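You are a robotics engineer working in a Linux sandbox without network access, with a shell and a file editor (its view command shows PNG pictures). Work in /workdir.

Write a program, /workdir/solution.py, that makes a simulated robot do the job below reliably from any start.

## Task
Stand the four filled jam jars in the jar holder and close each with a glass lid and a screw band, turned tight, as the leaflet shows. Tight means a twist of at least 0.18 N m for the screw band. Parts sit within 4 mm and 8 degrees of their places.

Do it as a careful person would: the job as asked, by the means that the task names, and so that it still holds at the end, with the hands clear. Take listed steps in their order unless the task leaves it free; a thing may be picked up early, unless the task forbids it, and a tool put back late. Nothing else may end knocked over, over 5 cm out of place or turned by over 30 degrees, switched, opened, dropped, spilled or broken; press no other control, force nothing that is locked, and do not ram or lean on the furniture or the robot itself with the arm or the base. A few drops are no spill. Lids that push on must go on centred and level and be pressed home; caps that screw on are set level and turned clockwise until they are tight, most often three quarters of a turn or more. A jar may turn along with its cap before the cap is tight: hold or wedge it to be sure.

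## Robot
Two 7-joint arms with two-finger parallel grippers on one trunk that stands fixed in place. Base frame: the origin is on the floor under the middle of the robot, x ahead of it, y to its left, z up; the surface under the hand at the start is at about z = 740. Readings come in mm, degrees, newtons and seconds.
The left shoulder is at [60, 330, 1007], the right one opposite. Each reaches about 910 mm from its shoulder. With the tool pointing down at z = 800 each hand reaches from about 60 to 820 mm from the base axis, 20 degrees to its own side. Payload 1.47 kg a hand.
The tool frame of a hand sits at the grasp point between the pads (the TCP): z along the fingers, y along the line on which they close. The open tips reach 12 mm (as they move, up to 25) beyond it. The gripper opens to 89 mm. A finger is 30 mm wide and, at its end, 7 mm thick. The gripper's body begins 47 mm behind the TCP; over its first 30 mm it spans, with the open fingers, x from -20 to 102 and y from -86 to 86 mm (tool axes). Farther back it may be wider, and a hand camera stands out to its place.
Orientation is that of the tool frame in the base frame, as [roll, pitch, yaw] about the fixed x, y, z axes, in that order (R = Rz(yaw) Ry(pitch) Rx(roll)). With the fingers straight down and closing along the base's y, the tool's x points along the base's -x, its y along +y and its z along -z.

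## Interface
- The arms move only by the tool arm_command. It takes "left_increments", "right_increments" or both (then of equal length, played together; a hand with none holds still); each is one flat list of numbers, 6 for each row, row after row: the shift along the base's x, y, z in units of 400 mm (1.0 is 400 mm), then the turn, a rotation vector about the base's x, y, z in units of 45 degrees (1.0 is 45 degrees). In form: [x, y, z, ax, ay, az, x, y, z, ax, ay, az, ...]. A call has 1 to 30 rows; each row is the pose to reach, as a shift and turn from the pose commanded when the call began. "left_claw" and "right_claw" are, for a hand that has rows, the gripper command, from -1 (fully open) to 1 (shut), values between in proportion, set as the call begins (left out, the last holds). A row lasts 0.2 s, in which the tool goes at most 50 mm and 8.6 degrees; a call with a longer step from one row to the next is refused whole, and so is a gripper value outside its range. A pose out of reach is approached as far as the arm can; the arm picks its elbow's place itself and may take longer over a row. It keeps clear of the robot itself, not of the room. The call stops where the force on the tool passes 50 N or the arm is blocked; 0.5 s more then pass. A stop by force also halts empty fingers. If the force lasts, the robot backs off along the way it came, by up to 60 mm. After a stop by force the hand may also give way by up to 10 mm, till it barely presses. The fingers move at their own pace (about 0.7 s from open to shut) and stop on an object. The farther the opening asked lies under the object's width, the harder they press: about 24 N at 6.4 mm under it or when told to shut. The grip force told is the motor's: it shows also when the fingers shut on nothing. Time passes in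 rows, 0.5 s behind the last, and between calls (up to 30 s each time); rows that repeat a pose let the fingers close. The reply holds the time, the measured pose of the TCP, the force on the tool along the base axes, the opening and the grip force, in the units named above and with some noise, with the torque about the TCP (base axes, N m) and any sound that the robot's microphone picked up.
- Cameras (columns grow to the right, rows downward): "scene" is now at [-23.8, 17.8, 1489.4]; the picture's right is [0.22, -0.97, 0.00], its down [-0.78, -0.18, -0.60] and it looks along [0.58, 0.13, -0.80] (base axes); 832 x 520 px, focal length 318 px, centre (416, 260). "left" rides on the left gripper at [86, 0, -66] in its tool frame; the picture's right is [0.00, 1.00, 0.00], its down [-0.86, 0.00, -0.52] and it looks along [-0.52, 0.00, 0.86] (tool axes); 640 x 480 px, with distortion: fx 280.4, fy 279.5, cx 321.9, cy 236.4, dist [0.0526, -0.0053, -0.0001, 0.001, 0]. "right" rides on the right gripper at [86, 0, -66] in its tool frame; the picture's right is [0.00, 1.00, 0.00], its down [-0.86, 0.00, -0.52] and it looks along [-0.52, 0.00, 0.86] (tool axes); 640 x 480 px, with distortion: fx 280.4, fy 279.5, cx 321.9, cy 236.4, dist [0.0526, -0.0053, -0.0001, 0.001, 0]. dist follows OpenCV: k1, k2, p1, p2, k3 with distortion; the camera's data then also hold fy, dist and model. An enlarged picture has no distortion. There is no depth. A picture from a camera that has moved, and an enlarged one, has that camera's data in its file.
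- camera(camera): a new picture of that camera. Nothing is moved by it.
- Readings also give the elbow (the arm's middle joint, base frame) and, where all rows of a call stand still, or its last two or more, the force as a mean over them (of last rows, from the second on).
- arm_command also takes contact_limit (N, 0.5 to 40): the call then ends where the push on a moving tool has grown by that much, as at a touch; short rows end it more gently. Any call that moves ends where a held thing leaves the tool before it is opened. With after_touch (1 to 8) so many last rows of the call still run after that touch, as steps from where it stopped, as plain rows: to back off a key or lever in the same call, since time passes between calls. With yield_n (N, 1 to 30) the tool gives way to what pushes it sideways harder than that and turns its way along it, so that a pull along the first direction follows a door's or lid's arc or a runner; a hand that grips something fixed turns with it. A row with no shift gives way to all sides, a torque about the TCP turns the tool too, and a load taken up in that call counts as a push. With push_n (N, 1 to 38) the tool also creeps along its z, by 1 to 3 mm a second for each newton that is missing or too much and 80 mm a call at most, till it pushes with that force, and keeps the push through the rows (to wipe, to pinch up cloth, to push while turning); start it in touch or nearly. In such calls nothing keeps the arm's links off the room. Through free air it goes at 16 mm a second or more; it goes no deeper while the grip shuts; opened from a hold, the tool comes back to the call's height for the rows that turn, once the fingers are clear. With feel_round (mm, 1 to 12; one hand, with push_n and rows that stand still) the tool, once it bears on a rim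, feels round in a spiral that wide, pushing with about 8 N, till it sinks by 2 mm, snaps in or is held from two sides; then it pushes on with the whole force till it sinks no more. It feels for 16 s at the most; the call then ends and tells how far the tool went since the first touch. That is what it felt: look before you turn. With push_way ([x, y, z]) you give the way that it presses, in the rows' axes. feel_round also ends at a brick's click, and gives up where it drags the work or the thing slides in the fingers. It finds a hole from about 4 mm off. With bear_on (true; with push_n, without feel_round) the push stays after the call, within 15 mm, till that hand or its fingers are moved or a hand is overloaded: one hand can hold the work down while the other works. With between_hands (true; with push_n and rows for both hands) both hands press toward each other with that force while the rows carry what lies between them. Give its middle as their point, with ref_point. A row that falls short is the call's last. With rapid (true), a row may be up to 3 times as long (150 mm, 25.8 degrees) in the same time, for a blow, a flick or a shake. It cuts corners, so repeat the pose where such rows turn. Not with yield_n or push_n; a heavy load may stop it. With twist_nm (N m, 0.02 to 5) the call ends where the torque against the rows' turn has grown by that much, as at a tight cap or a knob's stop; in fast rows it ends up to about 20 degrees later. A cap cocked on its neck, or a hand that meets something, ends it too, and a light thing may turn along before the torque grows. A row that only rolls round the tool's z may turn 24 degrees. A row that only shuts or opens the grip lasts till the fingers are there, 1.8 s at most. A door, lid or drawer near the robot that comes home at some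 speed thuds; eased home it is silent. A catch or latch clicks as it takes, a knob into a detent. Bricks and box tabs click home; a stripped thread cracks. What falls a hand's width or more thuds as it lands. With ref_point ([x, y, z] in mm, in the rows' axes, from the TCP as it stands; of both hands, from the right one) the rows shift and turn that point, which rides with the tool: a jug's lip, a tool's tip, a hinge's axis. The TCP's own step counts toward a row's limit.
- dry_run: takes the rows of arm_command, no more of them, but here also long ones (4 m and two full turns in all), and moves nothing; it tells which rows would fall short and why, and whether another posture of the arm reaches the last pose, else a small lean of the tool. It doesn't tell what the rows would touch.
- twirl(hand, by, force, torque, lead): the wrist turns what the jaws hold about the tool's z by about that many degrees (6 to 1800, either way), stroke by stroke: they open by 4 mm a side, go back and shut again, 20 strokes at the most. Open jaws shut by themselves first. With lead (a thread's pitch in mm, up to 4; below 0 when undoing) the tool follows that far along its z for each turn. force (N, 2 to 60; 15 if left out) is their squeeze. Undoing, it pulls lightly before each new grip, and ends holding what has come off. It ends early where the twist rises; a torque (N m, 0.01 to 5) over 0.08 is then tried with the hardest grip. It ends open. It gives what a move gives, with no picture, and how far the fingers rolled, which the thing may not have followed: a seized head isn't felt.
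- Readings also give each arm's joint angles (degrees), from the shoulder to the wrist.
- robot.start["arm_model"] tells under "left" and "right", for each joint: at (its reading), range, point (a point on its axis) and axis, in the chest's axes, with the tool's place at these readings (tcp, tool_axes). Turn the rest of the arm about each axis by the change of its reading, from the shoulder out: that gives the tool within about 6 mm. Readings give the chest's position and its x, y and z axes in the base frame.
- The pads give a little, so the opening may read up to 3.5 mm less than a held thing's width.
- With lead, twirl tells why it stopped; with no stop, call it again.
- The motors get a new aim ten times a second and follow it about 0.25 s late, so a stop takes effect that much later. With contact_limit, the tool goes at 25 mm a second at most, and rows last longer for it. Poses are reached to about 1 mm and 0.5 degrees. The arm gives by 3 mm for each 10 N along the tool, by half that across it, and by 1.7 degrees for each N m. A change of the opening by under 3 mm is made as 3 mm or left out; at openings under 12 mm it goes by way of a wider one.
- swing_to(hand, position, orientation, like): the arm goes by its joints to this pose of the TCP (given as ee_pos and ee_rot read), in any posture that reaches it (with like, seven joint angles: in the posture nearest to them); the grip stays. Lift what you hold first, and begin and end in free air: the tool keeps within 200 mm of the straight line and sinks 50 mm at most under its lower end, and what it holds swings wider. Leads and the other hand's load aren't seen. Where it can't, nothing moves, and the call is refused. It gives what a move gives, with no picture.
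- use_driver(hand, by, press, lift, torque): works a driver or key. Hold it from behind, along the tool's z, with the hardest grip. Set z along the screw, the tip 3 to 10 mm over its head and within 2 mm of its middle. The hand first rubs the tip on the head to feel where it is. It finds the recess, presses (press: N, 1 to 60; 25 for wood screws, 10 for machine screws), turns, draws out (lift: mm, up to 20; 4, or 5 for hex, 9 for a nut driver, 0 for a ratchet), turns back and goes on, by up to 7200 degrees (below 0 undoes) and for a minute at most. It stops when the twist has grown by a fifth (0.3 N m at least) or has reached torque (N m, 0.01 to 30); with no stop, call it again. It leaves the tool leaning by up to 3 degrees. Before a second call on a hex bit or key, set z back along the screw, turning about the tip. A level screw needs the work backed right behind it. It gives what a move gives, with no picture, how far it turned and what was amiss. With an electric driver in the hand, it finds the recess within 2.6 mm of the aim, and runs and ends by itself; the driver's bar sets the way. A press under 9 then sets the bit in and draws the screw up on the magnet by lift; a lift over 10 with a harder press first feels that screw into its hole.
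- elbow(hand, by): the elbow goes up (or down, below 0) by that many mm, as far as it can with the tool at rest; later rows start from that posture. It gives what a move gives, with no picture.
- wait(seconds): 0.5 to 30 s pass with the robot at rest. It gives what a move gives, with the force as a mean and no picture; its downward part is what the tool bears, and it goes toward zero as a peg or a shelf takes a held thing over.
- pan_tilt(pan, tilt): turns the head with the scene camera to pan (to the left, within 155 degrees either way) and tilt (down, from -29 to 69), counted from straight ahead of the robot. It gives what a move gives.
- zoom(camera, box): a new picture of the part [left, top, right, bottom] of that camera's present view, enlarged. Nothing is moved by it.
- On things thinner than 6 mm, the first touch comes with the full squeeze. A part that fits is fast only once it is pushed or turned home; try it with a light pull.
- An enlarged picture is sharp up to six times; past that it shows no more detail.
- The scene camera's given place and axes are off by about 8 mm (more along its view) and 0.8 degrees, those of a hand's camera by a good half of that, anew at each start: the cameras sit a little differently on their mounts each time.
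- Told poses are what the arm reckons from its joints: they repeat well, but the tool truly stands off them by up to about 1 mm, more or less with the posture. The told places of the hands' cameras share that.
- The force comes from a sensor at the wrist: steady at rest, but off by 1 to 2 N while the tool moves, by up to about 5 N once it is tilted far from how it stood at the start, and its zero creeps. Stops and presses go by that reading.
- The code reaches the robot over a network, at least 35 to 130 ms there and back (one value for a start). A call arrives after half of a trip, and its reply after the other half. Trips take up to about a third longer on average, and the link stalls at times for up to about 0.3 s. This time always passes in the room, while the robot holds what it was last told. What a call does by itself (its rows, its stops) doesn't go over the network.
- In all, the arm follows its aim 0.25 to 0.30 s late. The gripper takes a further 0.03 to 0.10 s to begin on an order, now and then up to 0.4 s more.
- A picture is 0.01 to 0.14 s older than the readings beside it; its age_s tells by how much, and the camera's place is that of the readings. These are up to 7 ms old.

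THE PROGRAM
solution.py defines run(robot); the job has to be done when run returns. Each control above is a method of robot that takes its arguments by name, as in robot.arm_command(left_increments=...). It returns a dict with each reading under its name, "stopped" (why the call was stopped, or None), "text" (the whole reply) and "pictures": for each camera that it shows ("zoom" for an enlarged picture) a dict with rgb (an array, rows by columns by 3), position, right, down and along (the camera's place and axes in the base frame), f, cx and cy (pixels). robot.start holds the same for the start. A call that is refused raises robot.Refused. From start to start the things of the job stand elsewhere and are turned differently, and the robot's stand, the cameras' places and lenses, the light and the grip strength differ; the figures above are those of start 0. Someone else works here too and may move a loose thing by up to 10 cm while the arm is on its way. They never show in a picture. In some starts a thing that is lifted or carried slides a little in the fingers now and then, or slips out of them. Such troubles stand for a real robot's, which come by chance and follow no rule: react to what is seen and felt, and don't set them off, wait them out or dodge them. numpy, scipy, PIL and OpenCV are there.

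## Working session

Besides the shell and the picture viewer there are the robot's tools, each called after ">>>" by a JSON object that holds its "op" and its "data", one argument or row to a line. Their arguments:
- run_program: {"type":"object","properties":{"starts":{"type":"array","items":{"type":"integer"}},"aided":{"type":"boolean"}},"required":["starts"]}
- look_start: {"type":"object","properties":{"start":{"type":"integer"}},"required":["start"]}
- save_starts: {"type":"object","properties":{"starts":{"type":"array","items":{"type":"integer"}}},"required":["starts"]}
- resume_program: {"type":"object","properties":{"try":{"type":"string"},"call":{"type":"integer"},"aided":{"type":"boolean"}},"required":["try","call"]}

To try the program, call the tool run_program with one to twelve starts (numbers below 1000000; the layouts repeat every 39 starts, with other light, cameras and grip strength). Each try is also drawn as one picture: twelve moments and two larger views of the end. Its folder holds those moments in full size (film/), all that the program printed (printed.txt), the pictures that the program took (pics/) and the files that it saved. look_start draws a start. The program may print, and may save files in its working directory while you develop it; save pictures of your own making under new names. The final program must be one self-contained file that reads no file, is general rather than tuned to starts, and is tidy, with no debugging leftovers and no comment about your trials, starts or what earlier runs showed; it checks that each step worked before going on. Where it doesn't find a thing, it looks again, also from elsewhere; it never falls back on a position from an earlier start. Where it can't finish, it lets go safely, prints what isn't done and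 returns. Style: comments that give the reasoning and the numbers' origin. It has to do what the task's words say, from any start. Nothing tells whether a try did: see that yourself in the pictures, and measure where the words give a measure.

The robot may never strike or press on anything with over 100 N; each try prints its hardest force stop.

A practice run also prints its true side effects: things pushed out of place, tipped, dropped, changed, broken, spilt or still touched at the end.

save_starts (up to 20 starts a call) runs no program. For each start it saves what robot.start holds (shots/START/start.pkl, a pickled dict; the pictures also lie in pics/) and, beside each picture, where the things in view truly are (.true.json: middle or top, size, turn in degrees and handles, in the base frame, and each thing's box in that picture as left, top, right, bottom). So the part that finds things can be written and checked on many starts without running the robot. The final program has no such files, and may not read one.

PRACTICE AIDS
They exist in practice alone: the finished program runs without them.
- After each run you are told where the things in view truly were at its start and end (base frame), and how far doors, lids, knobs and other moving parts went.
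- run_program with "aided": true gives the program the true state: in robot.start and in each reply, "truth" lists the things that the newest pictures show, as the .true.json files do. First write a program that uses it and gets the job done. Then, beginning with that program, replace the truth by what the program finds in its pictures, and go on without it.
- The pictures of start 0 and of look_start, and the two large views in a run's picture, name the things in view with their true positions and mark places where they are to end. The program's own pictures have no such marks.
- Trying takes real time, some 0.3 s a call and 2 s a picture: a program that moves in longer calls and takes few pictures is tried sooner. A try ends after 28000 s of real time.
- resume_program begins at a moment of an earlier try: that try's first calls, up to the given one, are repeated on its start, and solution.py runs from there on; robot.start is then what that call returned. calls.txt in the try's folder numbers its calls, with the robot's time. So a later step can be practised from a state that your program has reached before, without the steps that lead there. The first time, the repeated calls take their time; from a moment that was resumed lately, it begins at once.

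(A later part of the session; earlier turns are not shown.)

>>> {"op": "run_program", "data": {
  "starts": [20,21,22,23,24,25,26,27,28,29],
  "aided": false
}}

```text
start 20: the program ran to its end; ended at 576 s after 377 calls; force stops 0; side effects: none; picture: runs/040_start20/film.png
truly, at the start (base frame, mm): filled jam jar middle [565.0, 164.0, 777.0], turned 39.0 degrees; glass jar lid middle [321.0, -292.0, 748.0], turned -72.0 degrees; filled jam jar middle [697.0, 59.0, 777.0], turned 111.0 degrees; glass jar lid middle [500.0, -210.0, 748.0], turned 150.0 degrees; filled jam jar middle [423.0, -88.0, 777.0], turned 114.0 degrees; glass jar lid middle [622.0, -295.0, 748.0], turned 176.0 degrees; filled jam jar middle [427.0, 146.0, 777.0], turned 169.0 degrees; glass jar lid middle [745.0, -331.0, 748.0], turned -162.0 degrees; screw band middle [499.0, -347.0, 750.0], turned -85.0 degrees; screw band middle [590.0, -205.0, 750.0], turned -87.0 degrees; screw band middle [332.0, -122.0, 750.0], turned 77.0 degrees; screw band middle [705.0, -40.0, 750.0], turned 96.0 degrees; sound rhubarb stick middle [537.0, -442.0, 757.0], turned 3.0 degrees; blemished rhubarb stick middle [537.0, -496.0, 757.0], turned -2.0 degrees; sound rhubarb stick middle [663.0, -442.0, 757.0], turned 0.0 degrees; sound rhubarb stick middle [537.0, -550.0, 757.0], turned 4.0 degrees
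truly, at the end (base frame, mm): filled jam jar middle [524.0, -19.0, 791.0], turned 30.0 degrees; glass jar lid middle [616.0, -19.0, 830.0], turned -57.0 degrees; filled jam jar middle [524.0, -111.0, 791.0], turned 90.0 degrees; glass jar lid middle [524.0, -19.0, 830.0], turned 168.0 degrees; filled jam jar middle [615.0, -19.0, 791.0], turned 29.0 degrees; glass jar lid middle [525.0, -111.0, 830.0], turned -171.0 degrees; filled jam jar middle [617.0, -111.0, 791.0], turned -151.0 degrees; glass jar lid middle [617.0, -111.0, 830.0], turned -148.0 degrees; screw band middle [615.0, -19.0, 827.0], turned -156.0 degrees; screw band middle [524.0, -111.0, 827.0], turned -158.0 degrees; screw band middle [524.0, -19.0, 827.0], turned -7.0 degrees; screw band middle [617.0, -111.0, 827.0], turned -18.0 degrees; sound rhubarb stick middle [537.0, -442.0, 757.0], turned 3.0 degrees; blemished rhubarb stick middle [537.0, -496.0, 757.0], turned -2.0 degrees; sound rhubarb stick middle [663.0, -442.0, 757.0], turned 0.0 degrees; sound rhubarb stick middle [537.0, -550.0, 757.0], turned 4.0 degrees
All four jars are closed tight.

start 21: the program ran to its end; ended at 624 s after 405 calls; force stops 0; side effects: none; picture: runs/040_start21/film.png
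truly, at the start (base frame, mm): filled jam jar middle [492.0, 292.0, 777.0], turned 138.0 degrees; glass jar lid middle [420.0, -176.0, 748.0], turned -125.0 degrees; filled jam jar middle [567.0, 199.0, 777.0], turned 99.0 degrees; glass jar lid middle [563.0, -277.0, 748.0], turned 124.0 degrees; filled jam jar middle [669.0, 293.0, 777.0], turned -24.0 degrees; glass jar lid middle [738.0, 82.0, 748.0], turned 53.0 degrees; filled jam jar middle [392.0, 200.0, 777.0], turned 66.0 degrees; glass jar lid middle [679.0, -265.0, 748.0], turned -76.0 degrees; screw band middle [422.0, -316.0, 750.0], turned 11.0 degrees; screw band middle [738.0, -49.0, 750.0], turned 12.0 degrees; screw band middle [639.0, -148.0, 750.0], turned 51.0 degrees; screw band middle [803.0, -291.0, 750.0], turned -61.0 degrees; sound rhubarb stick middle [537.0, -392.0, 757.0], turned 3.0 degrees; blemished rhubarb stick middle [537.0, -446.0, 757.0], turned -2.0 degrees
truly, at the end (base frame, mm): filled jam jar middle [616.0, 32.0, 791.0], turned 30.0 degrees; glass jar lid middle [616.0, 32.0, 830.0], turned -95.0 degrees; filled jam jar middle [524.0, -61.0, 791.0], turned 91.0 degrees; glass jar lid middle [523.0, 31.0, 830.0], turned 154.0 degrees; filled jam jar middle [524.0, 31.0, 791.0], turned 31.0 degrees; glass jar lid middle [523.0, -61.0, 830.0], turned 42.0 degrees; filled jam jar middle [616.0, -60.0, 791.0], turned 91.0 degrees; glass jar lid middle [616.0, -60.0, 830.0], turned -62.0 degrees; screw band middle [616.0, 32.0, 827.0], turned -46.0 degrees; screw band middle [524.0, -61.0, 827.0], turned -88.0 degrees; screw band middle [616.0, -60.0, 827.0], turned -36.0 degrees; screw band middle [524.0, 31.0, 827.0], turned -115.0 degrees; sound rhubarb stick middle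 [537.0, -392.0, 757.0], turned 3.0 degrees; blemished rhubarb stick middle [537.0, -446.0, 757.0], turned -2.0 degrees; sound rhubarb stick middle [537.0, -500.0, 757.0], turned 4.0 degrees; sound rhubarb stick middle [663.0, -392.0, 757.0], turned 0.0 degrees
Trouble: the left arm was stopped in row 5 (left hand): the held thing left the tool; the commanded pose is now the measured one.
All four jars are closed tight.

start 22: the program ran to its end; ended at 590 s after 372 calls; force stops 0; side effects: none; picture: runs/040_start22/film.png
truly, at the start (base frame, mm): filled jam jar middle [429.0, 233.0, 777.0], turned 136.0 degrees; glass jar lid middle [506.0, -273.0, 748.0], turned -132.0 degrees; filled jam jar middle [312.0, 22.0, 777.0], turned -12.0 degrees; glass jar lid middle [630.0, -325.0, 748.0], turned 173.0 degrees; filled jam jar middle [680.0, 222.0, 777.0], turned -135.0 degrees; glass jar lid middle [395.0, -274.0, 748.0], turned 139.0 degrees; filled jam jar middle [722.0, 6.0, 777.0], turned -107.0 degrees; glass jar lid middle [830.0, -361.0, 748.0], turned 103.0 degrees; screw band middle [410.0, -99.0, 750.0], turned 155.0 degrees; screw band middle [314.0, -101.0, 750.0], turned -49.0 degrees; screw band middle [699.0, -208.0, 750.0], turned -120.0 degrees; screw band middle [713.0, -324.0, 750.0], turned 67.0 degrees; sound rhubarb stick middle [537.0, -442.0, 757.0], turned 3.0 degrees; blemished rhubarb stick middle [537.0, -496.0, 757.0], turned -2.0 degrees; sound rhubarb stick middle [663.0, -442.0, 757.0], turned 0.0 degrees; sound rhubarb stick middle [537.0, -550.0, 757.0], turned 4.0 degrees
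truly, at the end (base frame, mm): filled jam jar middle [523.0, -19.0, 791.0], turned 90.0 degrees; glass jar lid middle [617.0, -18.0, 830.0], turned -120.0 degrees; filled jam jar middle [525.0, -110.0, 791.0], turned 29.0 degrees; glass jar lid middle [524.0, -110.0, 830.0], turned -160.0 degrees; filled jam jar middle [616.0, -19.0, 791.0], turned -153.0 degrees; glass jar lid middle [617.0, -111.0, 830.0], turned 152.0 degrees; filled jam jar middle [616.0, -111.0, 791.0], turned -31.0 degrees; glass jar lid middle [523.0, -20.0, 830.0], turned 132.0 degrees; screw band middle [525.0, -110.0, 827.0], turned 37.0 degrees; screw band middle [523.0, -19.0, 827.0], turned -141.0 degrees; screw band middle [616.0, -19.0, 827.0], turned 151.0 degrees; screw band middle [616.0, -111.0, 827.0], turned -18.0 degrees; sound rhubarb stick middle [537.0, -442.0, 757.0], turned 3.0 degrees; blemished rhubarb stick middle [537.0, -496.0, 757.0], turned -2.0 degrees; sound rhubarb stick middle [663.0, -442.0, 757.0], turned 0.0 degrees; sound rhubarb stick middle [537.0, -550.0, 757.0], turned 4.0 degrees
All four jars are closed tight.

start 23: the program ran to its end; ended at 608 s after 381 calls; force stops 0; side effects: none; picture: runs/040_start23/film.png
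truly, at the start (base frame, mm): filled jam jar middle [638.0, 333.0, 777.0], turned -110.0 degrees; glass jar lid middle [341.0, -1.0, 748.0], turned -25.0 degrees; filled jam jar middle [516.0, 351.0, 777.0], turned -153.0 degrees; glass jar lid middle [460.0, -46.0, 748.0], turned 79.0 degrees; filled jam jar middle [600.0, 558.0, 777.0], turned 42.0 degrees; glass jar lid middle [876.0, -121.0, 748.0], turned 168.0 degrees; filled jam jar middle [710.0, 447.0, 777.0], turned -162.0 degrees; glass jar lid middle [567.0, -40.0, 748.0], turned -53.0 degrees; screw band middle [740.0, -141.0, 750.0], turned 25.0 degrees; screw band middle [732.0, 44.0, 750.0], turned 35.0 degrees; screw band middle [657.0, -48.0, 750.0], turned -4.0 degrees; screw band middle [737.0, -59.0, 750.0], turned 86.0 degrees; sound rhubarb stick middle [537.0, -242.0, 757.0], turned 3.0 degrees; blemished rhubarb stick middle [537.0, -296.0, 757.0], turned -2.0 degrees; sound rhubarb stick middle [663.0, -242.0, 757.0], turned 0.0 degrees; sound rhubarb stick middle [537.0, -350.0, 757.0], turned 4.0 degrees
truly, at the end (base frame, mm): filled jam jar middle [524.0, 89.0, 791.0], turned -91.0 degrees; glass jar lid middle [616.0, 181.0, 830.0], turned 6.0 degrees; filled jam jar middle [616.0, 89.0, 791.0], turned -149.0 degrees; glass jar lid middle [616.0, 89.0, 830.0], turned 94.0 degrees; filled jam jar middle [524.0, 182.0, 791.0], turned 30.0 degrees; glass jar lid middle [524.0, 88.0, 830.0], turned -163.0 degrees; filled jam jar middle [615.0, 181.0, 791.0], turned 90.0 degrees; glass jar lid middle [524.0, 181.0, 830.0], turned -38.0 degrees; screw band middle [524.0, 182.0, 827.0], turned -91.0 degrees; screw band middle [616.0, 89.0, 827.0], turned -62.0 degrees; screw band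 middle [615.0, 181.0, 827.0], turned -123.0 degrees; screw band middle [524.0, 89.0, 827.0], turned -32.0 degrees; sound rhubarb stick middle [537.0, -350.0, 757.0], turned 4.0 degrees; blemished rhubarb stick middle [537.0, -296.0, 757.0], turned -2.0 degrees; sound rhubarb stick middle [537.0, -404.0, 757.0], turned -3.0 degrees; sound rhubarb stick middle [537.0, -242.0, 757.0], turned 3.0 degrees
All four jars are closed tight.

start 24: the program ran to its end; ended at 564 s after 367 calls; force stops 0; side effects: none; picture: runs/040_start24/film.png
truly, at the start (base frame, mm): filled jam jar middle [382.0, 161.0, 777.0], turned 131.0 degrees; glass jar lid middle [720.0, -41.0, 748.0], turned 170.0 degrees; filled jam jar middle [620.0, 146.0, 777.0], turned 15.0 degrees; glass jar lid middle [408.0, -125.0, 748.0], turned -9.0 degrees; filled jam jar middle [717.0, 135.0, 777.0], turned 81.0 degrees; glass jar lid middle [698.0, -318.0, 748.0], turned -25.0 degrees; filled jam jar middle [536.0, 300.0, 777.0], turned -83.0 degrees; glass jar lid middle [729.0, -203.0, 748.0], turned -29.0 degrees; screw band middle [392.0, -297.0, 750.0], turned 41.0 degrees; screw band middle [596.0, -301.0, 750.0], turned -83.0 degrees; screw band middle [498.0, -245.0, 750.0], turned -133.0 degrees; screw band middle [811.0, -333.0, 750.0], turned -4.0 degrees; sound rhubarb stick middle [537.0, -604.0, 757.0], turned -3.0 degrees; sound rhubarb stick middle [537.0, -658.0, 757.0], turned -1.0 degrees; sound rhubarb stick middle [537.0, -550.0, 757.0], turned 4.0 degrees; blemished rhubarb stick middle [537.0, -496.0, 757.0], turned -2.0 degrees
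truly, at the end (base frame, mm): filled jam jar middle [616.0, -111.0, 791.0], turned 151.0 degrees; glass jar lid middle [615.0, -110.0, 830.0], turned 171.0 degrees; filled jam jar middle [525.0, -19.0, 791.0], turned 30.0 degrees; glass jar lid middle [525.0, -19.0, 830.0], turned -9.0 degrees; filled jam jar middle [525.0, -111.0, 791.0], turned 30.0 degrees; glass jar lid middle [616.0, -19.0, 830.0], turned 4.0 degrees; filled jam jar middle [616.0, -19.0, 791.0], turned -150.0 degrees; glass jar lid middle [525.0, -111.0, 830.0], turned -14.0 degrees; screw band middle [616.0, -111.0, 827.0], turned -35.0 degrees; screw band middle [525.0, -19.0, 827.0], turned -154.0 degrees; screw band middle [616.0, -19.0, 827.0], turned 139.0 degrees; screw band middle [525.0, -111.0, 827.0], turned -75.0 degrees; sound rhubarb stick middle [537.0, -442.0, 757.0], turned 3.0 degrees; blemished rhubarb stick middle [537.0, -496.0, 757.0], turned -2.0 degrees; sound rhubarb stick middle [663.0, -442.0, 757.0], turned 0.0 degrees; sound rhubarb stick middle [537.0, -550.0, 757.0], turned 4.0 degrees
All four jars are closed tight.

start 25: the program ran to its end; ended at 579 s after 369 calls; force stops 0; side effects: none; picture: runs/040_start25/film.png
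truly, at the start (base frame, mm): filled jam jar middle [615.0, 340.0, 777.0], turned 43.0 degrees; glass jar lid middle [381.0, 150.0, 748.0], turned -81.0 degrees; filled jam jar middle [446.0, 340.0, 777.0], turned 114.0 degrees; glass jar lid middle [369.0, -106.0, 748.0], turned -116.0 degrees; filled jam jar middle [422.0, 442.0, 777.0], turned 104.0 degrees; glass jar lid middle [724.0, 18.0, 748.0], turned -72.0 degrees; filled jam jar middle [531.0, 458.0, 777.0], turned 4.0 degrees; glass jar lid middle [706.0, 174.0, 748.0], turned -101.0 degrees; screw band middle [478.0, -53.0, 750.0], turned 16.0 degrees; screw band middle [377.0, 5.0, 750.0], turned -59.0 degrees; screw band middle [683.0, -80.0, 750.0], turned -89.0 degrees; screw band middle [807.0, -137.0, 750.0], turned -47.0 degrees; sound rhubarb stick middle [537.0, -242.0, 757.0], turned 3.0 degrees; blemished rhubarb stick middle [537.0, -296.0, 757.0], turned -2.0 degrees; sound rhubarb stick middle [663.0, -242.0, 757.0], turned 0.0 degrees
truly, at the end (base frame, mm): filled jam jar middle [616.0, 181.0, 791.0], turned 31.0 degrees; glass jar lid middle [524.0, 88.0, 830.0], turned -83.0 degrees; filled jam jar middle [525.0, 89.0, 791.0], turned 29.0 degrees; glass jar lid middle [616.0, 88.0, 830.0], turned -82.0 degrees; filled jam jar middle [524.0, 181.0, 791.0], turned 29.0 degrees; glass jar lid middle [525.0, 181.0, 830.0], turned -73.0 degrees; filled jam jar middle [616.0, 88.0, 791.0], turned -29.0 degrees; glass jar lid middle [616.0, 181.0, 830.0], turned -100.0 degrees; screw band middle [616.0, 88.0, 827.0], turned -73.0 degrees; screw band middle [616.0, 181.0, 827.0], turned -129.0 degrees; screw band middle [525.0, 89.0, 827.0], turned -175.0 degrees; screw band middle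 [524.0, 181.0, 827.0], turned -107.0 degrees; sound rhubarb stick middle [537.0, -350.0, 757.0], turned 3.0 degrees; blemished rhubarb stick middle [537.0, -296.0, 757.0], turned -2.0 degrees; sound rhubarb stick middle [537.0, -404.0, 757.0], turned -3.0 degrees; sound rhubarb stick middle [537.0, -242.0, 757.0], turned 3.0 degrees
All four jars are closed tight.

start 26: the program ran to its end; ended at 588 s after 371 calls; force stops 0; side effects: none; picture: runs/040_start26/film.png
truly, at the start (base frame, mm): filled jam jar middle [572.0, 236.0, 777.0], turned -159.0 degrees; glass jar lid middle [714.0, -157.0, 748.0], turned -154.0 degrees; filled jam jar middle [359.0, 225.0, 777.0], turned -151.0 degrees; glass jar lid middle [489.0, -140.0, 748.0], turned 36.0 degrees; filled jam jar middle [459.0, 203.0, 777.0], turned -153.0 degrees; glass jar lid middle [394.0, -81.0, 748.0], turned -105.0 degrees; filled jam jar middle [402.0, 13.0, 777.0], turned -155.0 degrees; glass jar lid middle [598.0, -129.0, 748.0], turned -142.0 degrees; screw band middle [464.0, -250.0, 750.0], turned 17.0 degrees; screw band middle [595.0, -214.0, 750.0], turned 119.0 degrees; screw band middle [776.0, -325.0, 750.0], turned 22.0 degrees; screw band middle [722.0, 75.0, 750.0], turned 121.0 degrees; sound rhubarb stick middle [537.0, -342.0, 757.0], turned 3.0 degrees; blemished rhubarb stick middle [537.0, -396.0, 757.0], turned -2.0 degrees; sound rhubarb stick middle [537.0, -450.0, 757.0], turned 4.0 degrees; sound rhubarb stick middle [663.0, -342.0, 757.0], turned 0.0 degrees
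truly, at the end (base frame, mm): filled jam jar middle [616.0, -11.0, 791.0], turned -149.0 degrees; glass jar lid middle [524.0, -10.0, 830.0], turned -140.0 degrees; filled jam jar middle [524.0, 82.0, 791.0], turned 149.0 degrees; glass jar lid middle [616.0, 82.0, 830.0], turned 50.0 degrees; filled jam jar middle [524.0, -11.0, 791.0], turned -150.0 degrees; glass jar lid middle [615.0, -10.0, 830.0], turned -105.0 degrees; filled jam jar middle [616.0, 81.0, 791.0], turned -151.0 degrees; glass jar lid middle [525.0, 82.0, 830.0], turned -129.0 degrees; screw band middle [524.0, -11.0, 827.0], turned -41.0 degrees; screw band middle [616.0, -11.0, 827.0], turned 53.0 degrees; screw band middle [524.0, 82.0, 827.0], turned -51.0 degrees; screw band middle [616.0, 81.0, 827.0], turned 4.0 degrees; sound rhubarb stick middle [537.0, -342.0, 757.0], turned 3.0 degrees; blemished rhubarb stick middle [537.0, -396.0, 757.0], turned -2.0 degrees; sound rhubarb stick middle [537.0, -450.0, 757.0], turned 4.0 degrees; sound rhubarb stick middle [537.0, -504.0, 757.0], turned -3.0 degrees
All four jars are closed tight.

start 27: the program ran to its end; ended at 546 s after 365 calls; force stops 0; side effects: none; picture: runs/040_start27/film.png
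truly, at the start (base frame, mm): filled jam jar middle [465.0, 193.0, 777.0], turned -84.0 degrees; glass jar lid middle [413.0, -93.0, 748.0], turned 5.0 degrees; filled jam jar middle [459.0, 309.0, 777.0], turned -133.0 degrees; glass jar lid middle [361.0, 5.0, 748.0], turned 79.0 degrees; filled jam jar middle [605.0, 333.0, 777.0], turned 97.0 degrees; glass jar lid middle [656.0, -183.0, 748.0], turned -7.0 degrees; filled jam jar middle [588.0, 223.0, 777.0], turned -175.0 degrees; glass jar lid middle [699.0, 146.0, 748.0], turned -91.0 degrees; screw band middle [429.0, -162.0, 750.0], turned 178.0 degrees; screw band middle [522.0, -204.0, 750.0], turned 71.0 degrees; screw band middle [725.0, -83.0, 750.0], turned -10.0 degrees; screw band middle [827.0, -244.0, 750.0], turned -141.0 degrees; sound rhubarb stick middle [537.0, -392.0, 757.0], turned 3.0 degrees; blemished rhubarb stick middle [537.0, -446.0, 757.0], turned -2.0 degrees; sound rhubarb stick middle [663.0, -392.0, 757.0], turned 0.0 degrees; sound rhubarb stick middle [537.0, -500.0, 757.0], turned 4.0 degrees
truly, at the end (base frame, mm): filled jam jar middle [616.0, -61.0, 791.0], turned 150.0 degrees; glass jar lid middle [523.0, 31.0, 830.0], turned 20.0 degrees; filled jam jar middle [524.0, -61.0, 791.0], turned -151.0 degrees; glass jar lid middle [616.0, -61.0, 830.0], turned 93.0 degrees; filled jam jar middle [616.0, 31.0, 791.0], turned 90.0 degrees; glass jar lid middle [524.0, -61.0, 830.0], turned 7.0 degrees; filled jam jar middle [524.0, 31.0, 791.0], turned 150.0 degrees; glass jar lid middle [616.0, 32.0, 830.0], turned -105.0 degrees; screw band middle [524.0, 31.0, 827.0], turned 103.0 degrees; screw band middle [616.0, 31.0, 827.0], turned -19.0 degrees; screw band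 middle [616.0, -61.0, 827.0], turned -118.0 degrees; screw band middle [524.0, -61.0, 827.0], turned 150.0 degrees; sound rhubarb stick middle [537.0, -392.0, 757.0], turned 3.0 degrees; blemished rhubarb stick middle [537.0, -446.0, 757.0], turned -2.0 degrees; sound rhubarb stick middle [537.0, -500.0, 757.0], turned 4.0 degrees; sound rhubarb stick middle [663.0, -392.0, 757.0], turned 0.0 degrees
All four jars are closed tight.

start 28: the program ran to its end; ended at 600 s after 383 calls; force stops 0; side effects: none; picture: runs/040_start28/film.png
truly, at the start (base frame, mm): filled jam jar middle [395.0, 40.0, 777.0], turned 161.0 degrees; glass jar lid middle [628.0, -254.0, 748.0], turned -7.0 degrees; filled jam jar middle [461.0, 208.0, 777.0], turned -53.0 degrees; glass jar lid middle [799.0, -282.0, 748.0], turned 119.0 degrees; filled jam jar middle [701.0, 85.0, 777.0], turned -93.0 degrees; glass jar lid middle [474.0, -325.0, 748.0], turned -75.0 degrees; filled jam jar middle [711.0, 256.0, 777.0], turned -60.0 degrees; glass jar lid middle [718.0, 11.0, 748.0], turned -83.0 degrees; screw band middle [712.0, -213.0, 750.0], turned 26.0 degrees; screw band middle [520.0, -253.0, 750.0], turned -178.0 degrees; screw band middle [575.0, -334.0, 750.0], turned -41.0 degrees; screw band middle [711.0, -95.0, 750.0], turned 51.0 degrees; sound rhubarb stick middle [537.0, -442.0, 757.0], turned 3.0 degrees; sound rhubarb stick middle [663.0, -442.0, 757.0], turned 0.0 degrees; blemished rhubarb stick middle [537.0, -496.0, 757.0], turned -2.0 degrees; sound rhubarb stick middle [663.0, -496.0, 757.0], turned 3.0 degrees
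truly, at the end (base frame, mm): filled jam jar middle [617.0, -19.0, 791.0], turned 151.0 degrees; glass jar lid middle [616.0, -20.0, 830.0], turned 8.0 degrees; filled jam jar middle [616.0, -111.0, 791.0], turned 149.0 degrees; glass jar lid middle [525.0, -112.0, 830.0], turned 134.0 degrees; filled jam jar middle [524.0, -111.0, 791.0], turned -89.0 degrees; glass jar lid middle [525.0, -19.0, 830.0], turned -45.0 degrees; filled jam jar middle [524.0, -19.0, 791.0], turned -90.0 degrees; glass jar lid middle [616.0, -111.0, 830.0], turned -99.0 degrees; screw band middle [524.0, -111.0, 827.0], turned 24.0 degrees; screw band middle [524.0, -19.0, 827.0], turned 104.0 degrees; screw band middle [617.0, -19.0, 827.0], turned -123.0 degrees; screw band middle [616.0, -111.0, 827.0], turned -64.0 degrees; sound rhubarb stick middle [537.0, -442.0, 757.0], turned 3.0 degrees; blemished rhubarb stick middle [537.0, -496.0, 757.0], turned -2.0 degrees; sound rhubarb stick middle [663.0, -442.0, 757.0], turned 0.0 degrees; sound rhubarb stick middle [537.0, -550.0, 757.0], turned 3.0 degrees
All four jars are closed tight.

start 29: the program ran to its end; ended at 580 s after 369 calls; force stops 0; side effects: none; picture: runs/040_start29/film.png
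truly, at the start (base frame, mm): filled jam jar middle [608.0, 214.0, 777.0], turned -106.0 degrees; glass jar lid middle [409.0, -159.0, 748.0], turned 131.0 degrees; filled jam jar middle [372.0, 265.0, 777.0], turned 25.0 degrees; glass jar lid middle [441.0, -80.0, 748.0], turned -11.0 degrees; filled jam jar middle [533.0, 116.0, 777.0], turned 88.0 degrees; glass jar lid middle [401.0, 38.0, 748.0], turned 169.0 degrees; filled jam jar middle [733.0, 132.0, 777.0], turned 100.0 degrees; glass jar lid middle [737.0, -89.0, 748.0], turned 77.0 degrees; screw band middle [503.0, -334.0, 750.0], turned -93.0 degrees; screw band middle [804.0, -335.0, 750.0], turned -39.0 degrees; screw band middle [543.0, -241.0, 750.0], turned 42.0 degrees; screw band middle [687.0, -221.0, 750.0], turned -45.0 degrees; sound rhubarb stick middle [537.0, -442.0, 757.0], turned 3.0 degrees; blemished rhubarb stick middle [537.0, -496.0, 757.0], turned -2.0 degrees; sound rhubarb stick middle [663.0, -442.0, 757.0], turned 0.0 degrees
truly, at the end (base frame, mm): filled jam jar middle [523.0, -18.0, 791.0], turned -150.0 degrees; glass jar lid middle [617.0, -19.0, 830.0], turned 129.0 degrees; filled jam jar middle [616.0, -19.0, 791.0], turned -30.0 degrees; glass jar lid middle [524.0, -18.0, 830.0], turned -11.0 degrees; filled jam jar middle [616.0, -110.0, 791.0], turned 150.0 degrees; glass jar lid middle [616.0, -110.0, 830.0], turned 139.0 degrees; filled jam jar middle [524.0, -111.0, 791.0], turned 87.0 degrees; glass jar lid middle [524.0, -110.0, 830.0], turned 74.0 degrees; screw band middle [523.0, -18.0, 827.0], turned -119.0 degrees; screw band middle [524.0, -111.0, 827.0], turned -111.0 degrees; screw band middle [616.0, -110.0, 827.0], turned -48.0 degrees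; screw band middle [616.0, -19.0, 827.0], turned -129.0 degrees; sound rhubarb stick middle [537.0, -442.0, 757.0], turned 3.0 degrees; blemished rhubarb stick middle [537.0, -496.0, 757.0], turned -2.0 degrees; sound rhubarb stick middle [663.0, -442.0, 757.0], turned 0.0 degrees; sound rhubarb stick middle [537.0, -550.0, 757.0], turned 4.0 degrees
All four jars are closed tight.
```

View /workdir/runs/040_start21/film.png

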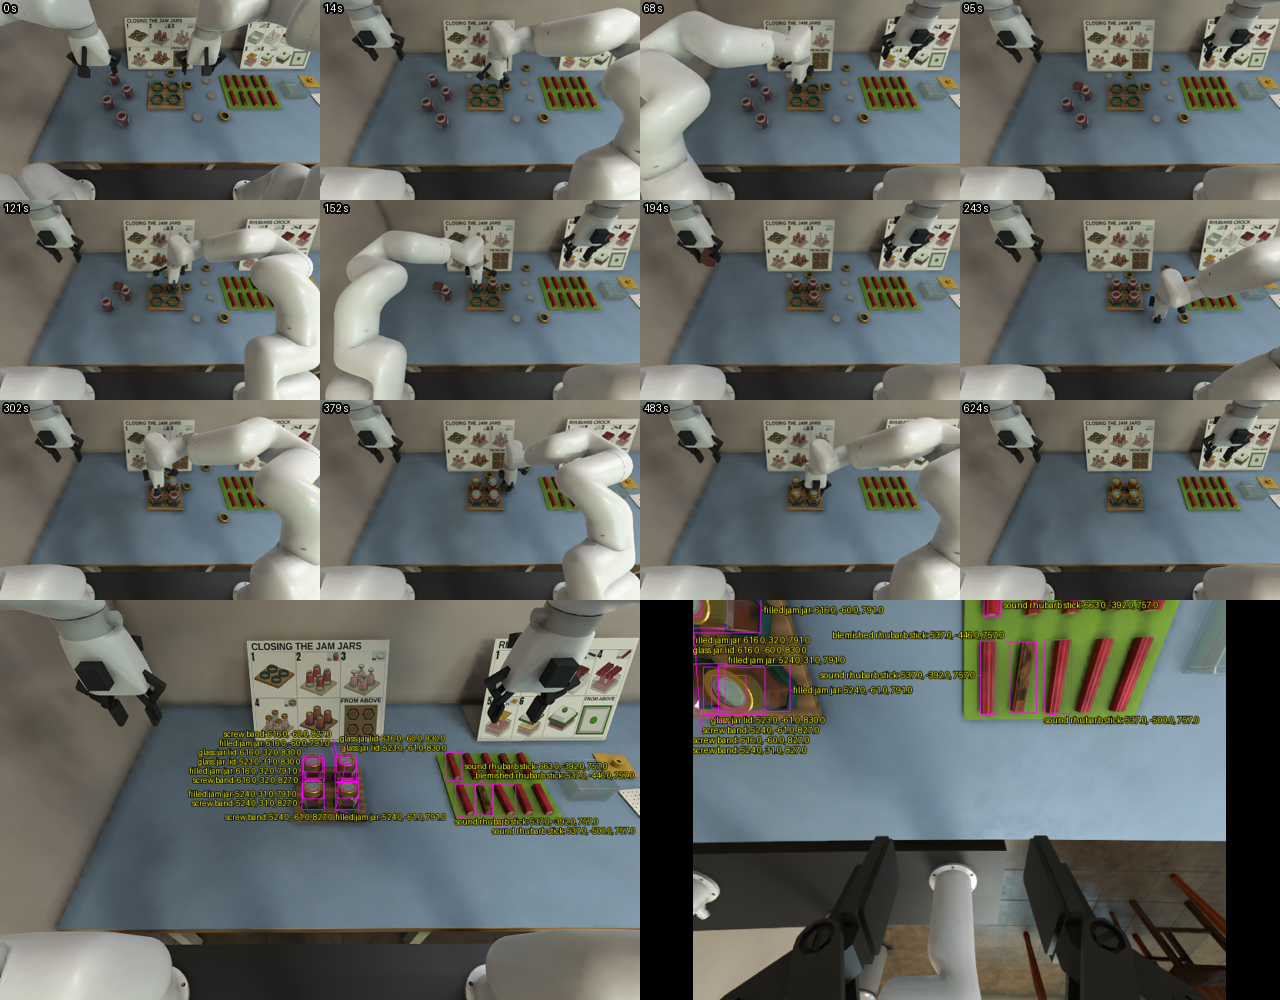

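```bash
cd /workdir && ls runs/040_start21 && grep -n -i -E 'left the tool|twirl|thud' runs/040_start21/calls.txt | cut -c1-260; for r in runs/040_*; do echo $r $(grep -c twirl $r/calls.txt) $(grep twirl $r/calls.txt | grep -c 'torque asked'); done
```

```text
calls.txt
film
film.png
pics
printed.txt
solution.py
367:367 483.5 s twirl
378:378 528.1 s twirl
389:389 572.6 s twirl
400:400 618.6 s twirl
runs/040_start20 4 0
runs/040_start21 4 0
runs/040_start22 4 0
runs/040_start23 4 0
runs/040_start24 4 0
runs/040_start25 4 0
runs/040_start26 4 0
runs/040_start27 4 0
runs/040_start28 4 0
runs/040_start29 4 0
```

>>> {"op": "run_program", "data": {
  "starts": [30,31,32,33,34,35,36,37,38],
  "aided": false
}}

```text
start 30: the program ran to its end; ended at 576 s after 370 calls; force stops 0; side effects: none; picture: runs/041_start30/film.png
truly, at the start (base frame, mm): filled jam jar middle [474.0, 139.0, 777.0], turned -11.0 degrees; glass jar lid middle [775.0, -60.0, 748.0], turned -64.0 degrees; filled jam jar middle [656.0, 211.0, 777.0], turned 64.0 degrees; glass jar lid middle [460.0, 18.0, 748.0], turned 164.0 degrees; filled jam jar middle [562.0, 323.0, 777.0], turned 18.0 degrees; glass jar lid middle [444.0, -272.0, 748.0], turned -131.0 degrees; filled jam jar middle [755.0, 190.0, 777.0], turned -17.0 degrees; glass jar lid middle [771.0, 19.0, 748.0], turned -89.0 degrees; screw band middle [463.0, -154.0, 750.0], turned -56.0 degrees; screw band middle [558.0, -194.0, 750.0], turned 178.0 degrees; screw band middle [780.0, -167.0, 750.0], turned -27.0 degrees; screw band middle [842.0, -299.0, 750.0], turned 87.0 degrees; sound rhubarb stick middle [587.0, -392.0, 757.0], turned 3.0 degrees; blemished rhubarb stick middle [587.0, -446.0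, 757.0], turned -2.0 degrees
truly, at the end (base frame, mm): filled jam jar middle [666.0, -60.0, 791.0], turned 28.0 degrees; glass jar lid middle [666.0, -60.0, 830.0], turned -66.0 degrees; filled jam jar middle [574.0, 31.0, 791.0], turned 29.0 degrees; glass jar lid middle [574.0, -61.0, 830.0], turned 148.0 degrees; filled jam jar middle [665.0, 31.0, 791.0], turned -30.0 degrees; glass jar lid middle [574.0, 31.0, 830.0], turned -102.0 degrees; filled jam jar middle [574.0, -61.0, 791.0], turned 30.0 degrees; glass jar lid middle [666.0, 31.0, 830.0], turned -90.0 degrees; screw band middle [665.0, 31.0, 827.0], turned -142.0 degrees; screw band middle [666.0, -60.0, 827.0], turned 103.0 degrees; screw band middle [574.0, 31.0, 827.0], turned -114.0 degrees; screw band middle [574.0, -61.0, 827.0], turned 20.0 degrees; sound rhubarb stick middle [587.0, -392.0, 757.0], turned 3.0 degrees; blemished rhubarb stick middle [587.0, -446.0, 757.0], turned -2.0 degrees; sound rhubarb stick middle [587.0, -500.0, 757.0], turned 4.0 degrees; sound rhubarb stick middle [587.0, -554.0, 757.0], turned -3.0 degrees
All four jars are closed tight.

start 31: the program ran to its end; ended at 588 s after 400 calls; force stops 0; side effects: none; picture: runs/041_start31/film.png
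truly, at the start (base frame, mm): filled jam jar middle [420.0, 83.0, 777.0], turned -175.0 degrees; glass jar lid middle [556.0, -45.0, 748.0], turned -42.0 degrees; filled jam jar middle [779.0, 394.0, 777.0], turned 77.0 degrees; glass jar lid middle [766.0, 276.0, 748.0], turned 130.0 degrees; filled jam jar middle [659.0, 301.0, 777.0], turned 59.0 degrees; glass jar lid middle [593.0, -148.0, 748.0], turned -177.0 degrees; filled jam jar middle [522.0, 307.0, 777.0], turned -126.0 degrees; glass jar lid middle [875.0, -193.0, 748.0], turned 78.0 degrees; screw band middle [438.0, -23.0, 750.0], turned 125.0 degrees; screw band middle [397.0, -126.0, 750.0], turned -102.0 degrees; screw band middle [668.0, -100.0, 750.0], turned 81.0 degrees; screw band middle [777.0, 69.0, 750.0], turned -31.0 degrees; sound rhubarb stick middle [587.0, -292.0, 757.0], turned 3.0 degrees; blemished rhubarb stick middle [587.0, -346.0, 757.0], turned -2.0 degrees; sound rhubarb stick middle [713.0, -292.0, 757.0], turned 0.0 degrees; sound rhubarb stick middle [587.0, -400.0, 757.0], turned 3.0 degrees
truly, at the end (base frame, mm): filled jam jar middle [666.0, 131.0, 791.0], turned -150.0 degrees; glass jar lid middle [666.0, 131.0, 830.0], turned -29.0 degrees; filled jam jar middle [574.0, 39.0, 791.0], turned 91.0 degrees; glass jar lid middle [666.0, 40.0, 830.0], turned 118.0 degrees; filled jam jar middle [574.0, 130.0, 791.0], turned 90.0 degrees; glass jar lid middle [574.0, 131.0, 830.0], turned -146.0 degrees; filled jam jar middle [666.0, 40.0, 791.0], turned 30.0 degrees; glass jar lid middle [574.0, 38.0, 830.0], turned 107.0 degrees; screw band middle [666.0, 131.0, 827.0], turned 33.0 degrees; screw band middle [666.0, 40.0, 827.0], turned -174.0 degrees; screw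 band middle [574.0, 130.0, 827.0], turned -19.0 degrees; screw band middle [574.0, 39.0, 827.0], turned -137.0 degrees; blemished rhubarb stick middle [587.0, -346.0, 757.0], turned -2.0 degrees; sound rhubarb stick middle [587.0, -400.0, 757.0], turned 3.0 degrees; sound rhubarb stick middle [587.0, -292.0, 757.0], turned 3.0 degrees; sound rhubarb stick middle [587.0, -454.0, 757.0], turned -3.0 degrees
All four jars are closed tight.

start 32: the program ran to its end; ended at 607 s after 370 calls; force stops 0; side effects: none; picture: runs/041_start32/film.png
truly, at the start (base frame, mm): filled jam jar middle [492.0, 363.0, 777.0], turned -109.0 degrees; glass jar lid middle [428.0, 81.0, 748.0], turned 160.0 degrees; filled jam jar middle [456.0, 459.0, 777.0], turned -174.0 degrees; glass jar lid middle [497.0, 240.0, 748.0], turned -87.0 degrees; filled jam jar middle [712.0, 401.0, 777.0], turned -18.0 degrees; glass jar lid middle [469.0, -202.0, 748.0], turned 78.0 degrees; filled jam jar middle [625.0, 266.0, 777.0], turned -173.0 degrees; glass jar lid middle [713.0, 268.0, 748.0], turned 147.0 degrees; screw band middle [657.0, -163.0, 750.0], turned 162.0 degrees; screw band middle [830.0, -205.0, 750.0], turned 126.0 degrees; screw band middle [545.0, -66.0, 750.0], turned -152.0 degrees; screw band middle [713.0, -70.0, 750.0], turned -41.0 degrees; sound rhubarb stick middle [587.0, -292.0, 757.0], turned 3.0 degrees
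truly, at the end (base frame, mm): filled jam jar middle [575.0, 39.0, 791.0], turned -90.0 degrees; glass jar lid middle [666.0, 40.0, 830.0], turned 173.0 degrees; filled jam jar middle [666.0, 131.0, 791.0], turned 151.0 degrees; glass jar lid middle [575.0, 130.0, 830.0], turned -101.0 degrees; filled jam jar middle [666.0, 39.0, 791.0], turned 149.0 degrees; glass jar lid middle [665.0, 131.0, 830.0], turned 111.0 degrees; filled jam jar middle [574.0, 131.0, 791.0], turned 150.0 degrees; glass jar lid middle [574.0, 39.0, 830.0], turned 117.0 degrees; screw band middle [666.0, 39.0, 827.0], turned 84.0 degrees; screw band middle [575.0, 39.0, 827.0], turned 55.0 degrees; screw band middle [666.0, 131.0, 827.0], turned 142.0 degrees; screw band middle [574.0, 131.0, 827.0], turned -156.0 degrees; blemished rhubarb stick middle [587.0, -346.0, 757.0], turned -2.0 degrees; sound rhubarb stick middle [587.0, -400.0, 757.0], turned 4.0 degrees; sound rhubarb stick middle [587.0, -292.0, 757.0], turned 3.0 degrees; sound rhubarb stick middle [587.0, -454.0, 757.0], turned -3.0 degrees
All four jars are closed tight.

start 33: the program ran to its end; ended at 581 s after 368 calls; force stops 0; side effects: none; picture: runs/041_start33/film.png
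truly, at the start (base frame, mm): filled jam jar middle [423.0, 228.0, 777.0], turned -18.0 degrees; glass jar lid middle [365.0, -2.0, 748.0], turned -14.0 degrees; filled jam jar middle [685.0, 220.0, 777.0], turned 12.0 degrees; glass jar lid middle [613.0, -180.0, 748.0], turned 79.0 degrees; filled jam jar middle [419.0, 350.0, 777.0], turned -101.0 degrees; glass jar lid middle [656.0, 124.0, 748.0], turned 59.0 degrees; filled jam jar middle [526.0, 183.0, 777.0], turned -8.0 degrees; glass jar lid middle [688.0, -148.0, 748.0], turned -40.0 degrees; screw band middle [472.0, -256.0, 750.0], turned -34.0 degrees; screw band middle [366.0, -105.0, 750.0], turned -88.0 degrees; screw band middle [584.0, -255.0, 750.0], turned -108.0 degrees; screw band middle [832.0, -281.0, 750.0], turned -92.0 degrees; sound rhubarb stick middle [537.0, -392.0, 757.0], turned 3.0 degrees; blemished rhubarb stick middle [537.0, -446.0, 757.0], turned -2.0 degrees; sound rhubarb stick middle [663.0, -392.0, 757.0], turned 0.0 degrees; sound rhubarb stick middle [537.0, -500.0, 757.0], turned 4.0 degrees
truly, at the end (base frame, mm): filled jam jar middle [616.0, -61.0, 791.0], turned 150.0 degrees; glass jar lid middle [617.0, -62.0, 830.0], turned 2.0 degrees; filled jam jar middle [524.0, 31.0, 791.0], turned 31.0 degrees; glass jar lid middle [524.0, -61.0, 830.0], turned 95.0 degrees; filled jam jar middle [524.0, -61.0, 791.0], turned -89.0 degrees; glass jar lid middle [617.0, 30.0, 830.0], turned 44.0 degrees; filled jam jar middle [617.0, 31.0, 791.0], turned -29.0 degrees; glass jar lid middle [524.0, 31.0, 830.0], turned -25.0 degrees; screw band middle [617.0, 31.0, 827.0], turned -123.0 degrees; screw band middle [524.0, -61.0, 827.0], turned 177.0 degrees; screw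 band middle [616.0, -61.0, 827.0], turned 165.0 degrees; screw band middle [524.0, 31.0, 827.0], turned -149.0 degrees; sound rhubarb stick middle [537.0, -392.0, 757.0], turned 3.0 degrees; blemished rhubarb stick middle [537.0, -446.0, 757.0], turned -2.0 degrees; sound rhubarb stick middle [537.0, -500.0, 757.0], turned 4.0 degrees; sound rhubarb stick middle [663.0, -392.0, 757.0], turned 0.0 degrees
All four jars are closed tight.

start 34: the program ran to its end; ended at 685 s after 432 calls; force stops 0; side effects: none; picture: runs/041_start34/film.png
truly, at the start (base frame, mm): filled jam jar middle [723.0, 220.0, 777.0], turned -54.0 degrees; glass jar lid middle [709.0, -66.0, 748.0], turned -30.0 degrees; filled jam jar middle [576.0, 299.0, 777.0], turned -26.0 degrees; glass jar lid middle [734.0, -150.0, 748.0], turned -4.0 degrees; filled jam jar middle [404.0, 165.0, 777.0], turned -83.0 degrees; glass jar lid middle [670.0, 124.0, 748.0], turned 76.0 degrees; filled jam jar middle [383.0, 19.0, 777.0], turned 120.0 degrees; glass jar lid middle [638.0, -211.0, 748.0], turned -144.0 degrees; screw band middle [386.0, -93.0, 750.0], turned 140.0 degrees; screw band middle [383.0, -284.0, 750.0], turned -69.0 degrees; screw band middle [510.0, -252.0, 750.0], turned 30.0 degrees; screw band middle [728.0, -229.0, 750.0], turned 163.0 degrees; sound rhubarb stick middle [537.0, -392.0, 757.0], turned 3.0 degrees; sound rhubarb stick middle [663.0, -392.0, 757.0], turned 0.0 degrees; blemished rhubarb stick middle [537.0, -446.0, 757.0], turned -2.0 degrees; sound rhubarb stick middle [663.0, -446.0, 757.0], turned 3.0 degrees
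truly, at the end (base frame, mm): filled jam jar middle [524.0, -61.0, 791.0], turned -151.0 degrees; glass jar lid middle [616.0, -60.0, 830.0], turned 10.0 degrees; filled jam jar middle [524.0, 31.0, 791.0], turned -91.0 degrees; glass jar lid middle [523.0, 31.0, 830.0], turned 27.0 degrees; filled jam jar middle [616.0, 31.0, 791.0], turned -31.0 degrees; glass jar lid middle [616.0, 31.0, 830.0], turned 60.0 degrees; filled jam jar middle [616.0, -61.0, 791.0], turned 90.0 degrees; glass jar lid middle [525.0, -61.0, 830.0], turned -130.0 degrees; screw band middle [616.0, 31.0, 827.0], turned 44.0 degrees; screw band middle [616.0, -61.0, 827.0], turned -175.0 degrees; screw band middle [524.0, 31.0, 827.0], turned -67.0 degrees; screw band middle [524.0, -61.0, 827.0], turned 76.0 degrees; sound rhubarb stick middle [537.0, -392.0, 757.0], turned 3.0 degrees; blemished rhubarb stick middle [537.0, -446.0, 757.0], turned -2.0 degrees; sound rhubarb stick middle [537.0, -500.0, 757.0], turned 4.0 degrees; sound rhubarb stick middle [663.0, -392.0, 757.0], turned 0.0 degrees
Trouble: the right arm was stopped in row 6 (right hand): the held thing left the tool; the commanded pose is now the measured one.
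Trouble: the right arm was stopped in row 6 (right hand): the held thing left the tool; the commanded pose is now the measured one.
All four jars are closed tight.

start 35: the program ran to its end; ended at 572 s after 374 calls; force stops 0; side effects: none; picture: runs/041_start35/film.png
truly, at the start (base frame, mm): filled jam jar middle [372.0, 0.0, 777.0], turned -144.0 degrees; glass jar lid middle [678.0, -253.0, 748.0], turned 127.0 degrees; filled jam jar middle [455.0, 215.0, 777.0], turned 88.0 degrees; glass jar lid middle [735.0, 33.0, 748.0], turned 3.0 degrees; filled jam jar middle [570.0, 132.0, 777.0], turned -68.0 degrees; glass jar lid middle [570.0, -264.0, 748.0], turned -28.0 degrees; filled jam jar middle [634.0, 229.0, 777.0], turned -19.0 degrees; glass jar lid middle [734.0, -161.0, 748.0], turned 32.0 degrees; screw band middle [343.0, -283.0, 750.0], turned -29.0 degrees; screw band middle [463.0, -299.0, 750.0], turned -167.0 degrees; screw band middle [726.0, -74.0, 750.0], turned -46.0 degrees; screw band middle [775.0, -356.0, 750.0], turned -4.0 degrees; sound rhubarb stick middle [537.0, -442.0, 757.0], turned 3.0 degrees; blemished rhubarb stick middle [537.0, -496.0, 757.0], turned -2.0 degrees
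truly, at the end (base frame, mm): filled jam jar middle [617.0, -19.0, 791.0], turned -150.0 degrees; glass jar lid middle [617.0, -18.0, 830.0], turned 157.0 degrees; filled jam jar middle [523.0, -19.0, 791.0], turned 31.0 degrees; glass jar lid middle [524.0, -19.0, 830.0], turned -12.0 degrees; filled jam jar middle [616.0, -111.0, 791.0], turned -31.0 degrees; glass jar lid middle [617.0, -112.0, 830.0], turned -13.0 degrees; filled jam jar middle [524.0, -111.0, 791.0], turned -29.0 degrees; glass jar lid middle [524.0, -111.0, 830.0], turned 33.0 degrees; screw band middle [617.0, -19.0, 827.0], turned -105.0 degrees; screw band middle [524.0, -111.0, 827.0], turned 105.0 degrees; screw band middle [616.0, -111.0, 827.0], turned -139.0 degrees; screw band middle [523.0, -19.0, 827.0], turned -76.0 degrees; sound rhubarb stick middle [537.0, -442.0, 757.0], turned 3.0 degrees; blemished rhubarb stick middle [537.0, -496.0, 757.0], turned -2.0 degrees; sound rhubarb stick middle [663.0, -442.0, 757.0], turned 0.0 degrees; sound rhubarb stick middle [537.0, -550.0, 757.0], turned 4.0 degrees
All four jars are closed tight.

start 36: the program ran to its end; ended at 592 s after 389 calls; force stops 0; side effects: none; picture: runs/041_start36/film.png
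truly, at the start (base frame, mm): filled jam jar middle [518.0, 254.0, 777.0], turned -100.0 degrees; glass jar lid middle [465.0, 14.0, 748.0], turned 116.0 degrees; filled jam jar middle [629.0, 237.0, 777.0], turned -40.0 degrees; glass jar lid middle [604.0, -137.0, 748.0], turned -177.0 degrees; filled jam jar middle [771.0, 15.0, 777.0], turned -114.0 degrees; glass jar lid middle [653.0, 152.0, 748.0], turned -13.0 degrees; filled jam jar middle [770.0, 185.0, 777.0], turned -109.0 degrees; glass jar lid middle [691.0, -196.0, 748.0], turned -19.0 degrees; screw band middle [563.0, -217.0, 750.0], turned 8.0 degrees; screw band middle [349.0, -186.0, 750.0], turned -145.0 degrees; screw band middle [632.0, -304.0, 750.0], turned 114.0 degrees; screw band middle [770.0, -196.0, 750.0], turned -110.0 degrees; sound rhubarb stick middle [587.0, -392.0, 757.0], turned 3.0 degrees; blemished rhubarb stick middle [587.0, -446.0, 757.0], turned -2.0 degrees; sound rhubarb stick middle [713.0, -392.0, 757.0], turned 0.0 degrees
truly, at the end (base frame, mm): filled jam jar middle [574.0, -61.0, 791.0], turned -150.0 degrees; glass jar lid middle [574.0, 31.0, 830.0], turned 116.0 degrees; filled jam jar middle [666.0, 31.0, 791.0], turned -149.0 degrees; glass jar lid middle [574.0, -61.0, 830.0], turned -162.0 degrees; filled jam jar middle [666.0, -60.0, 791.0], turned -91.0 degrees; glass jar lid middle [665.0, 32.0, 830.0], turned -29.0 degrees; filled jam jar middle [574.0, 31.0, 791.0], turned -90.0 degrees; glass jar lid middle [667.0, -61.0, 830.0], turned -9.0 degrees; screw band middle [666.0, -60.0, 827.0], turned -65.0 degrees; screw band middle [666.0, 31.0, 827.0], turned 128.0 degrees; screw band middle [574.0, 31.0, 827.0], turned 59.0 degrees; screw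 band middle [574.0, -61.0, 827.0], turned 149.0 degrees; sound rhubarb stick middle [587.0, -392.0, 757.0], turned 3.0 degrees; blemished rhubarb stick middle [587.0, -446.0, 757.0], turned -2.0 degrees; sound rhubarb stick middle [587.0, -500.0, 757.0], turned 4.0 degrees; sound rhubarb stick middle [587.0, -554.0, 757.0], turned -3.0 degrees
All four jars are closed tight.

start 37: the program ran to its end; ended at 580 s after 372 calls; force stops 0; side effects: none; picture: runs/041_start37/film.png
truly, at the start (base frame, mm): filled jam jar middle [628.0, 490.0, 777.0], turned 109.0 degrees; glass jar lid middle [524.0, -81.0, 748.0], turned 121.0 degrees; filled jam jar middle [559.0, 307.0, 777.0], turned -152.0 degrees; glass jar lid middle [429.0, 134.0, 748.0], turned 76.0 degrees; filled jam jar middle [679.0, 219.0, 777.0], turned -72.0 degrees; glass jar lid middle [609.0, -103.0, 748.0], turned -64.0 degrees; filled jam jar middle [668.0, 362.0, 777.0], turned 33.0 degrees; glass jar lid middle [721.0, -8.0, 748.0], turned 101.0 degrees; screw band middle [330.0, -70.0, 750.0], turned 55.0 degrees; screw band middle [490.0, -190.0, 750.0], turned 84.0 degrees; screw band middle [607.0, -195.0, 750.0], turned 62.0 degrees; screw band middle [711.0, -143.0, 750.0], turned -141.0 degrees; sound rhubarb stick middle [537.0, -292.0, 757.0], turned 3.0 degrees; sound rhubarb stick middle [663.0, -292.0, 757.0], turned 0.0 degrees
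truly, at the end (base frame, mm): filled jam jar middle [616.0, 131.0, 791.0], turned 90.0 degrees; glass jar lid middle [616.0, 39.0, 830.0], turned 135.0 degrees; filled jam jar middle [616.0, 39.0, 791.0], turned -150.0 degrees; glass jar lid middle [525.0, 39.0, 830.0], turned 73.0 degrees; filled jam jar middle [524.0, 131.0, 791.0], turned -90.0 degrees; glass jar lid middle [525.0, 131.0, 830.0], turned -50.0 degrees; filled jam jar middle [524.0, 39.0, 791.0], turned -32.0 degrees; glass jar lid middle [616.0, 131.0, 830.0], turned 101.0 degrees; screw band middle [616.0, 131.0, 827.0], turned -10.0 degrees; screw band middle [616.0, 39.0, 827.0], turned 15.0 degrees; screw band middle [524.0, 131.0, 827.0], turned 21.0 degrees; screw band middle [524.0, 39.0, 827.0], turned 146.0 degrees; blemished rhubarb stick middle [537.0, -346.0, 757.0], turned -2.0 degrees; sound rhubarb stick middle [537.0, -400.0, 757.0], turned 4.0 degrees; sound rhubarb stick middle [537.0, -292.0, 757.0], turned 3.0 degrees; sound rhubarb stick middle [537.0, -454.0, 757.0], turned -3.0 degrees
All four jars are closed tight.

start 38: the program ran to its end; ended at 583 s after 372 calls; force stops 0; side effects: none; picture: runs/041_start38/film.png
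truly, at the start (base frame, mm): filled jam jar middle [573.0, 154.0, 777.0], turned 42.0 degrees; glass jar lid middle [496.0, -279.0, 748.0], turned -168.0 degrees; filled jam jar middle [464.0, 156.0, 777.0], turned 78.0 degrees; glass jar lid middle [642.0, -191.0, 748.0], turned 23.0 degrees; filled jam jar middle [408.0, -115.0, 777.0], turned 61.0 degrees; glass jar lid middle [723.0, 17.0, 748.0], turned 68.0 degrees; filled jam jar middle [693.0, 228.0, 777.0], turned 104.0 degrees; glass jar lid middle [681.0, 131.0, 748.0], turned -75.0 degrees; screw band middle [734.0, -186.0, 750.0], turned 20.0 degrees; screw band middle [716.0, -93.0, 750.0], turned -104.0 degrees; screw band middle [846.0, -332.0, 750.0], turned -83.0 degrees; screw band middle [681.0, -278.0, 750.0], turned -1.0 degrees
truly, at the end (base frame, mm): filled jam jar middle [524.0, -19.0, 791.0], turned 30.0 degrees; glass jar lid middle [526.0, -111.0, 830.0], turned -154.0 degrees; filled jam jar middle [616.0, -19.0, 791.0], turned 31.0 degrees; glass jar lid middle [525.0, -19.0, 830.0], turned 38.0 degrees; filled jam jar middle [616.0, -111.0, 791.0], turned 90.0 degrees; glass jar lid middle [616.0, -111.0, 830.0], turned 54.0 degrees; filled jam jar middle [525.0, -111.0, 791.0], turned 90.0 degrees; glass jar lid middle [616.0, -20.0, 830.0], turned -89.0 degrees; screw band middle [525.0, -111.0, 827.0], turned 4.0 degrees; screw band middle [616.0, -111.0, 827.0], turned 167.0 degrees; screw band middle [524.0, -19.0, 827.0], turned -152.0 degrees; screw band middle [616.0, -19.0, 827.0], turned -111.0 degrees; sound rhubarb stick middle [537.0, -442.0, 757.0], turned 3.0 degrees; blemished rhubarb stick middle [537.0, -496.0, 757.0], turned -2.0 degrees; sound rhubarb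 stick middle [663.0, -442.0, 757.0], turned 0.0 degrees; sound rhubarb stick middle [537.0, -550.0, 757.0], turned 4.0 degrees
All four jars are closed tight.
```

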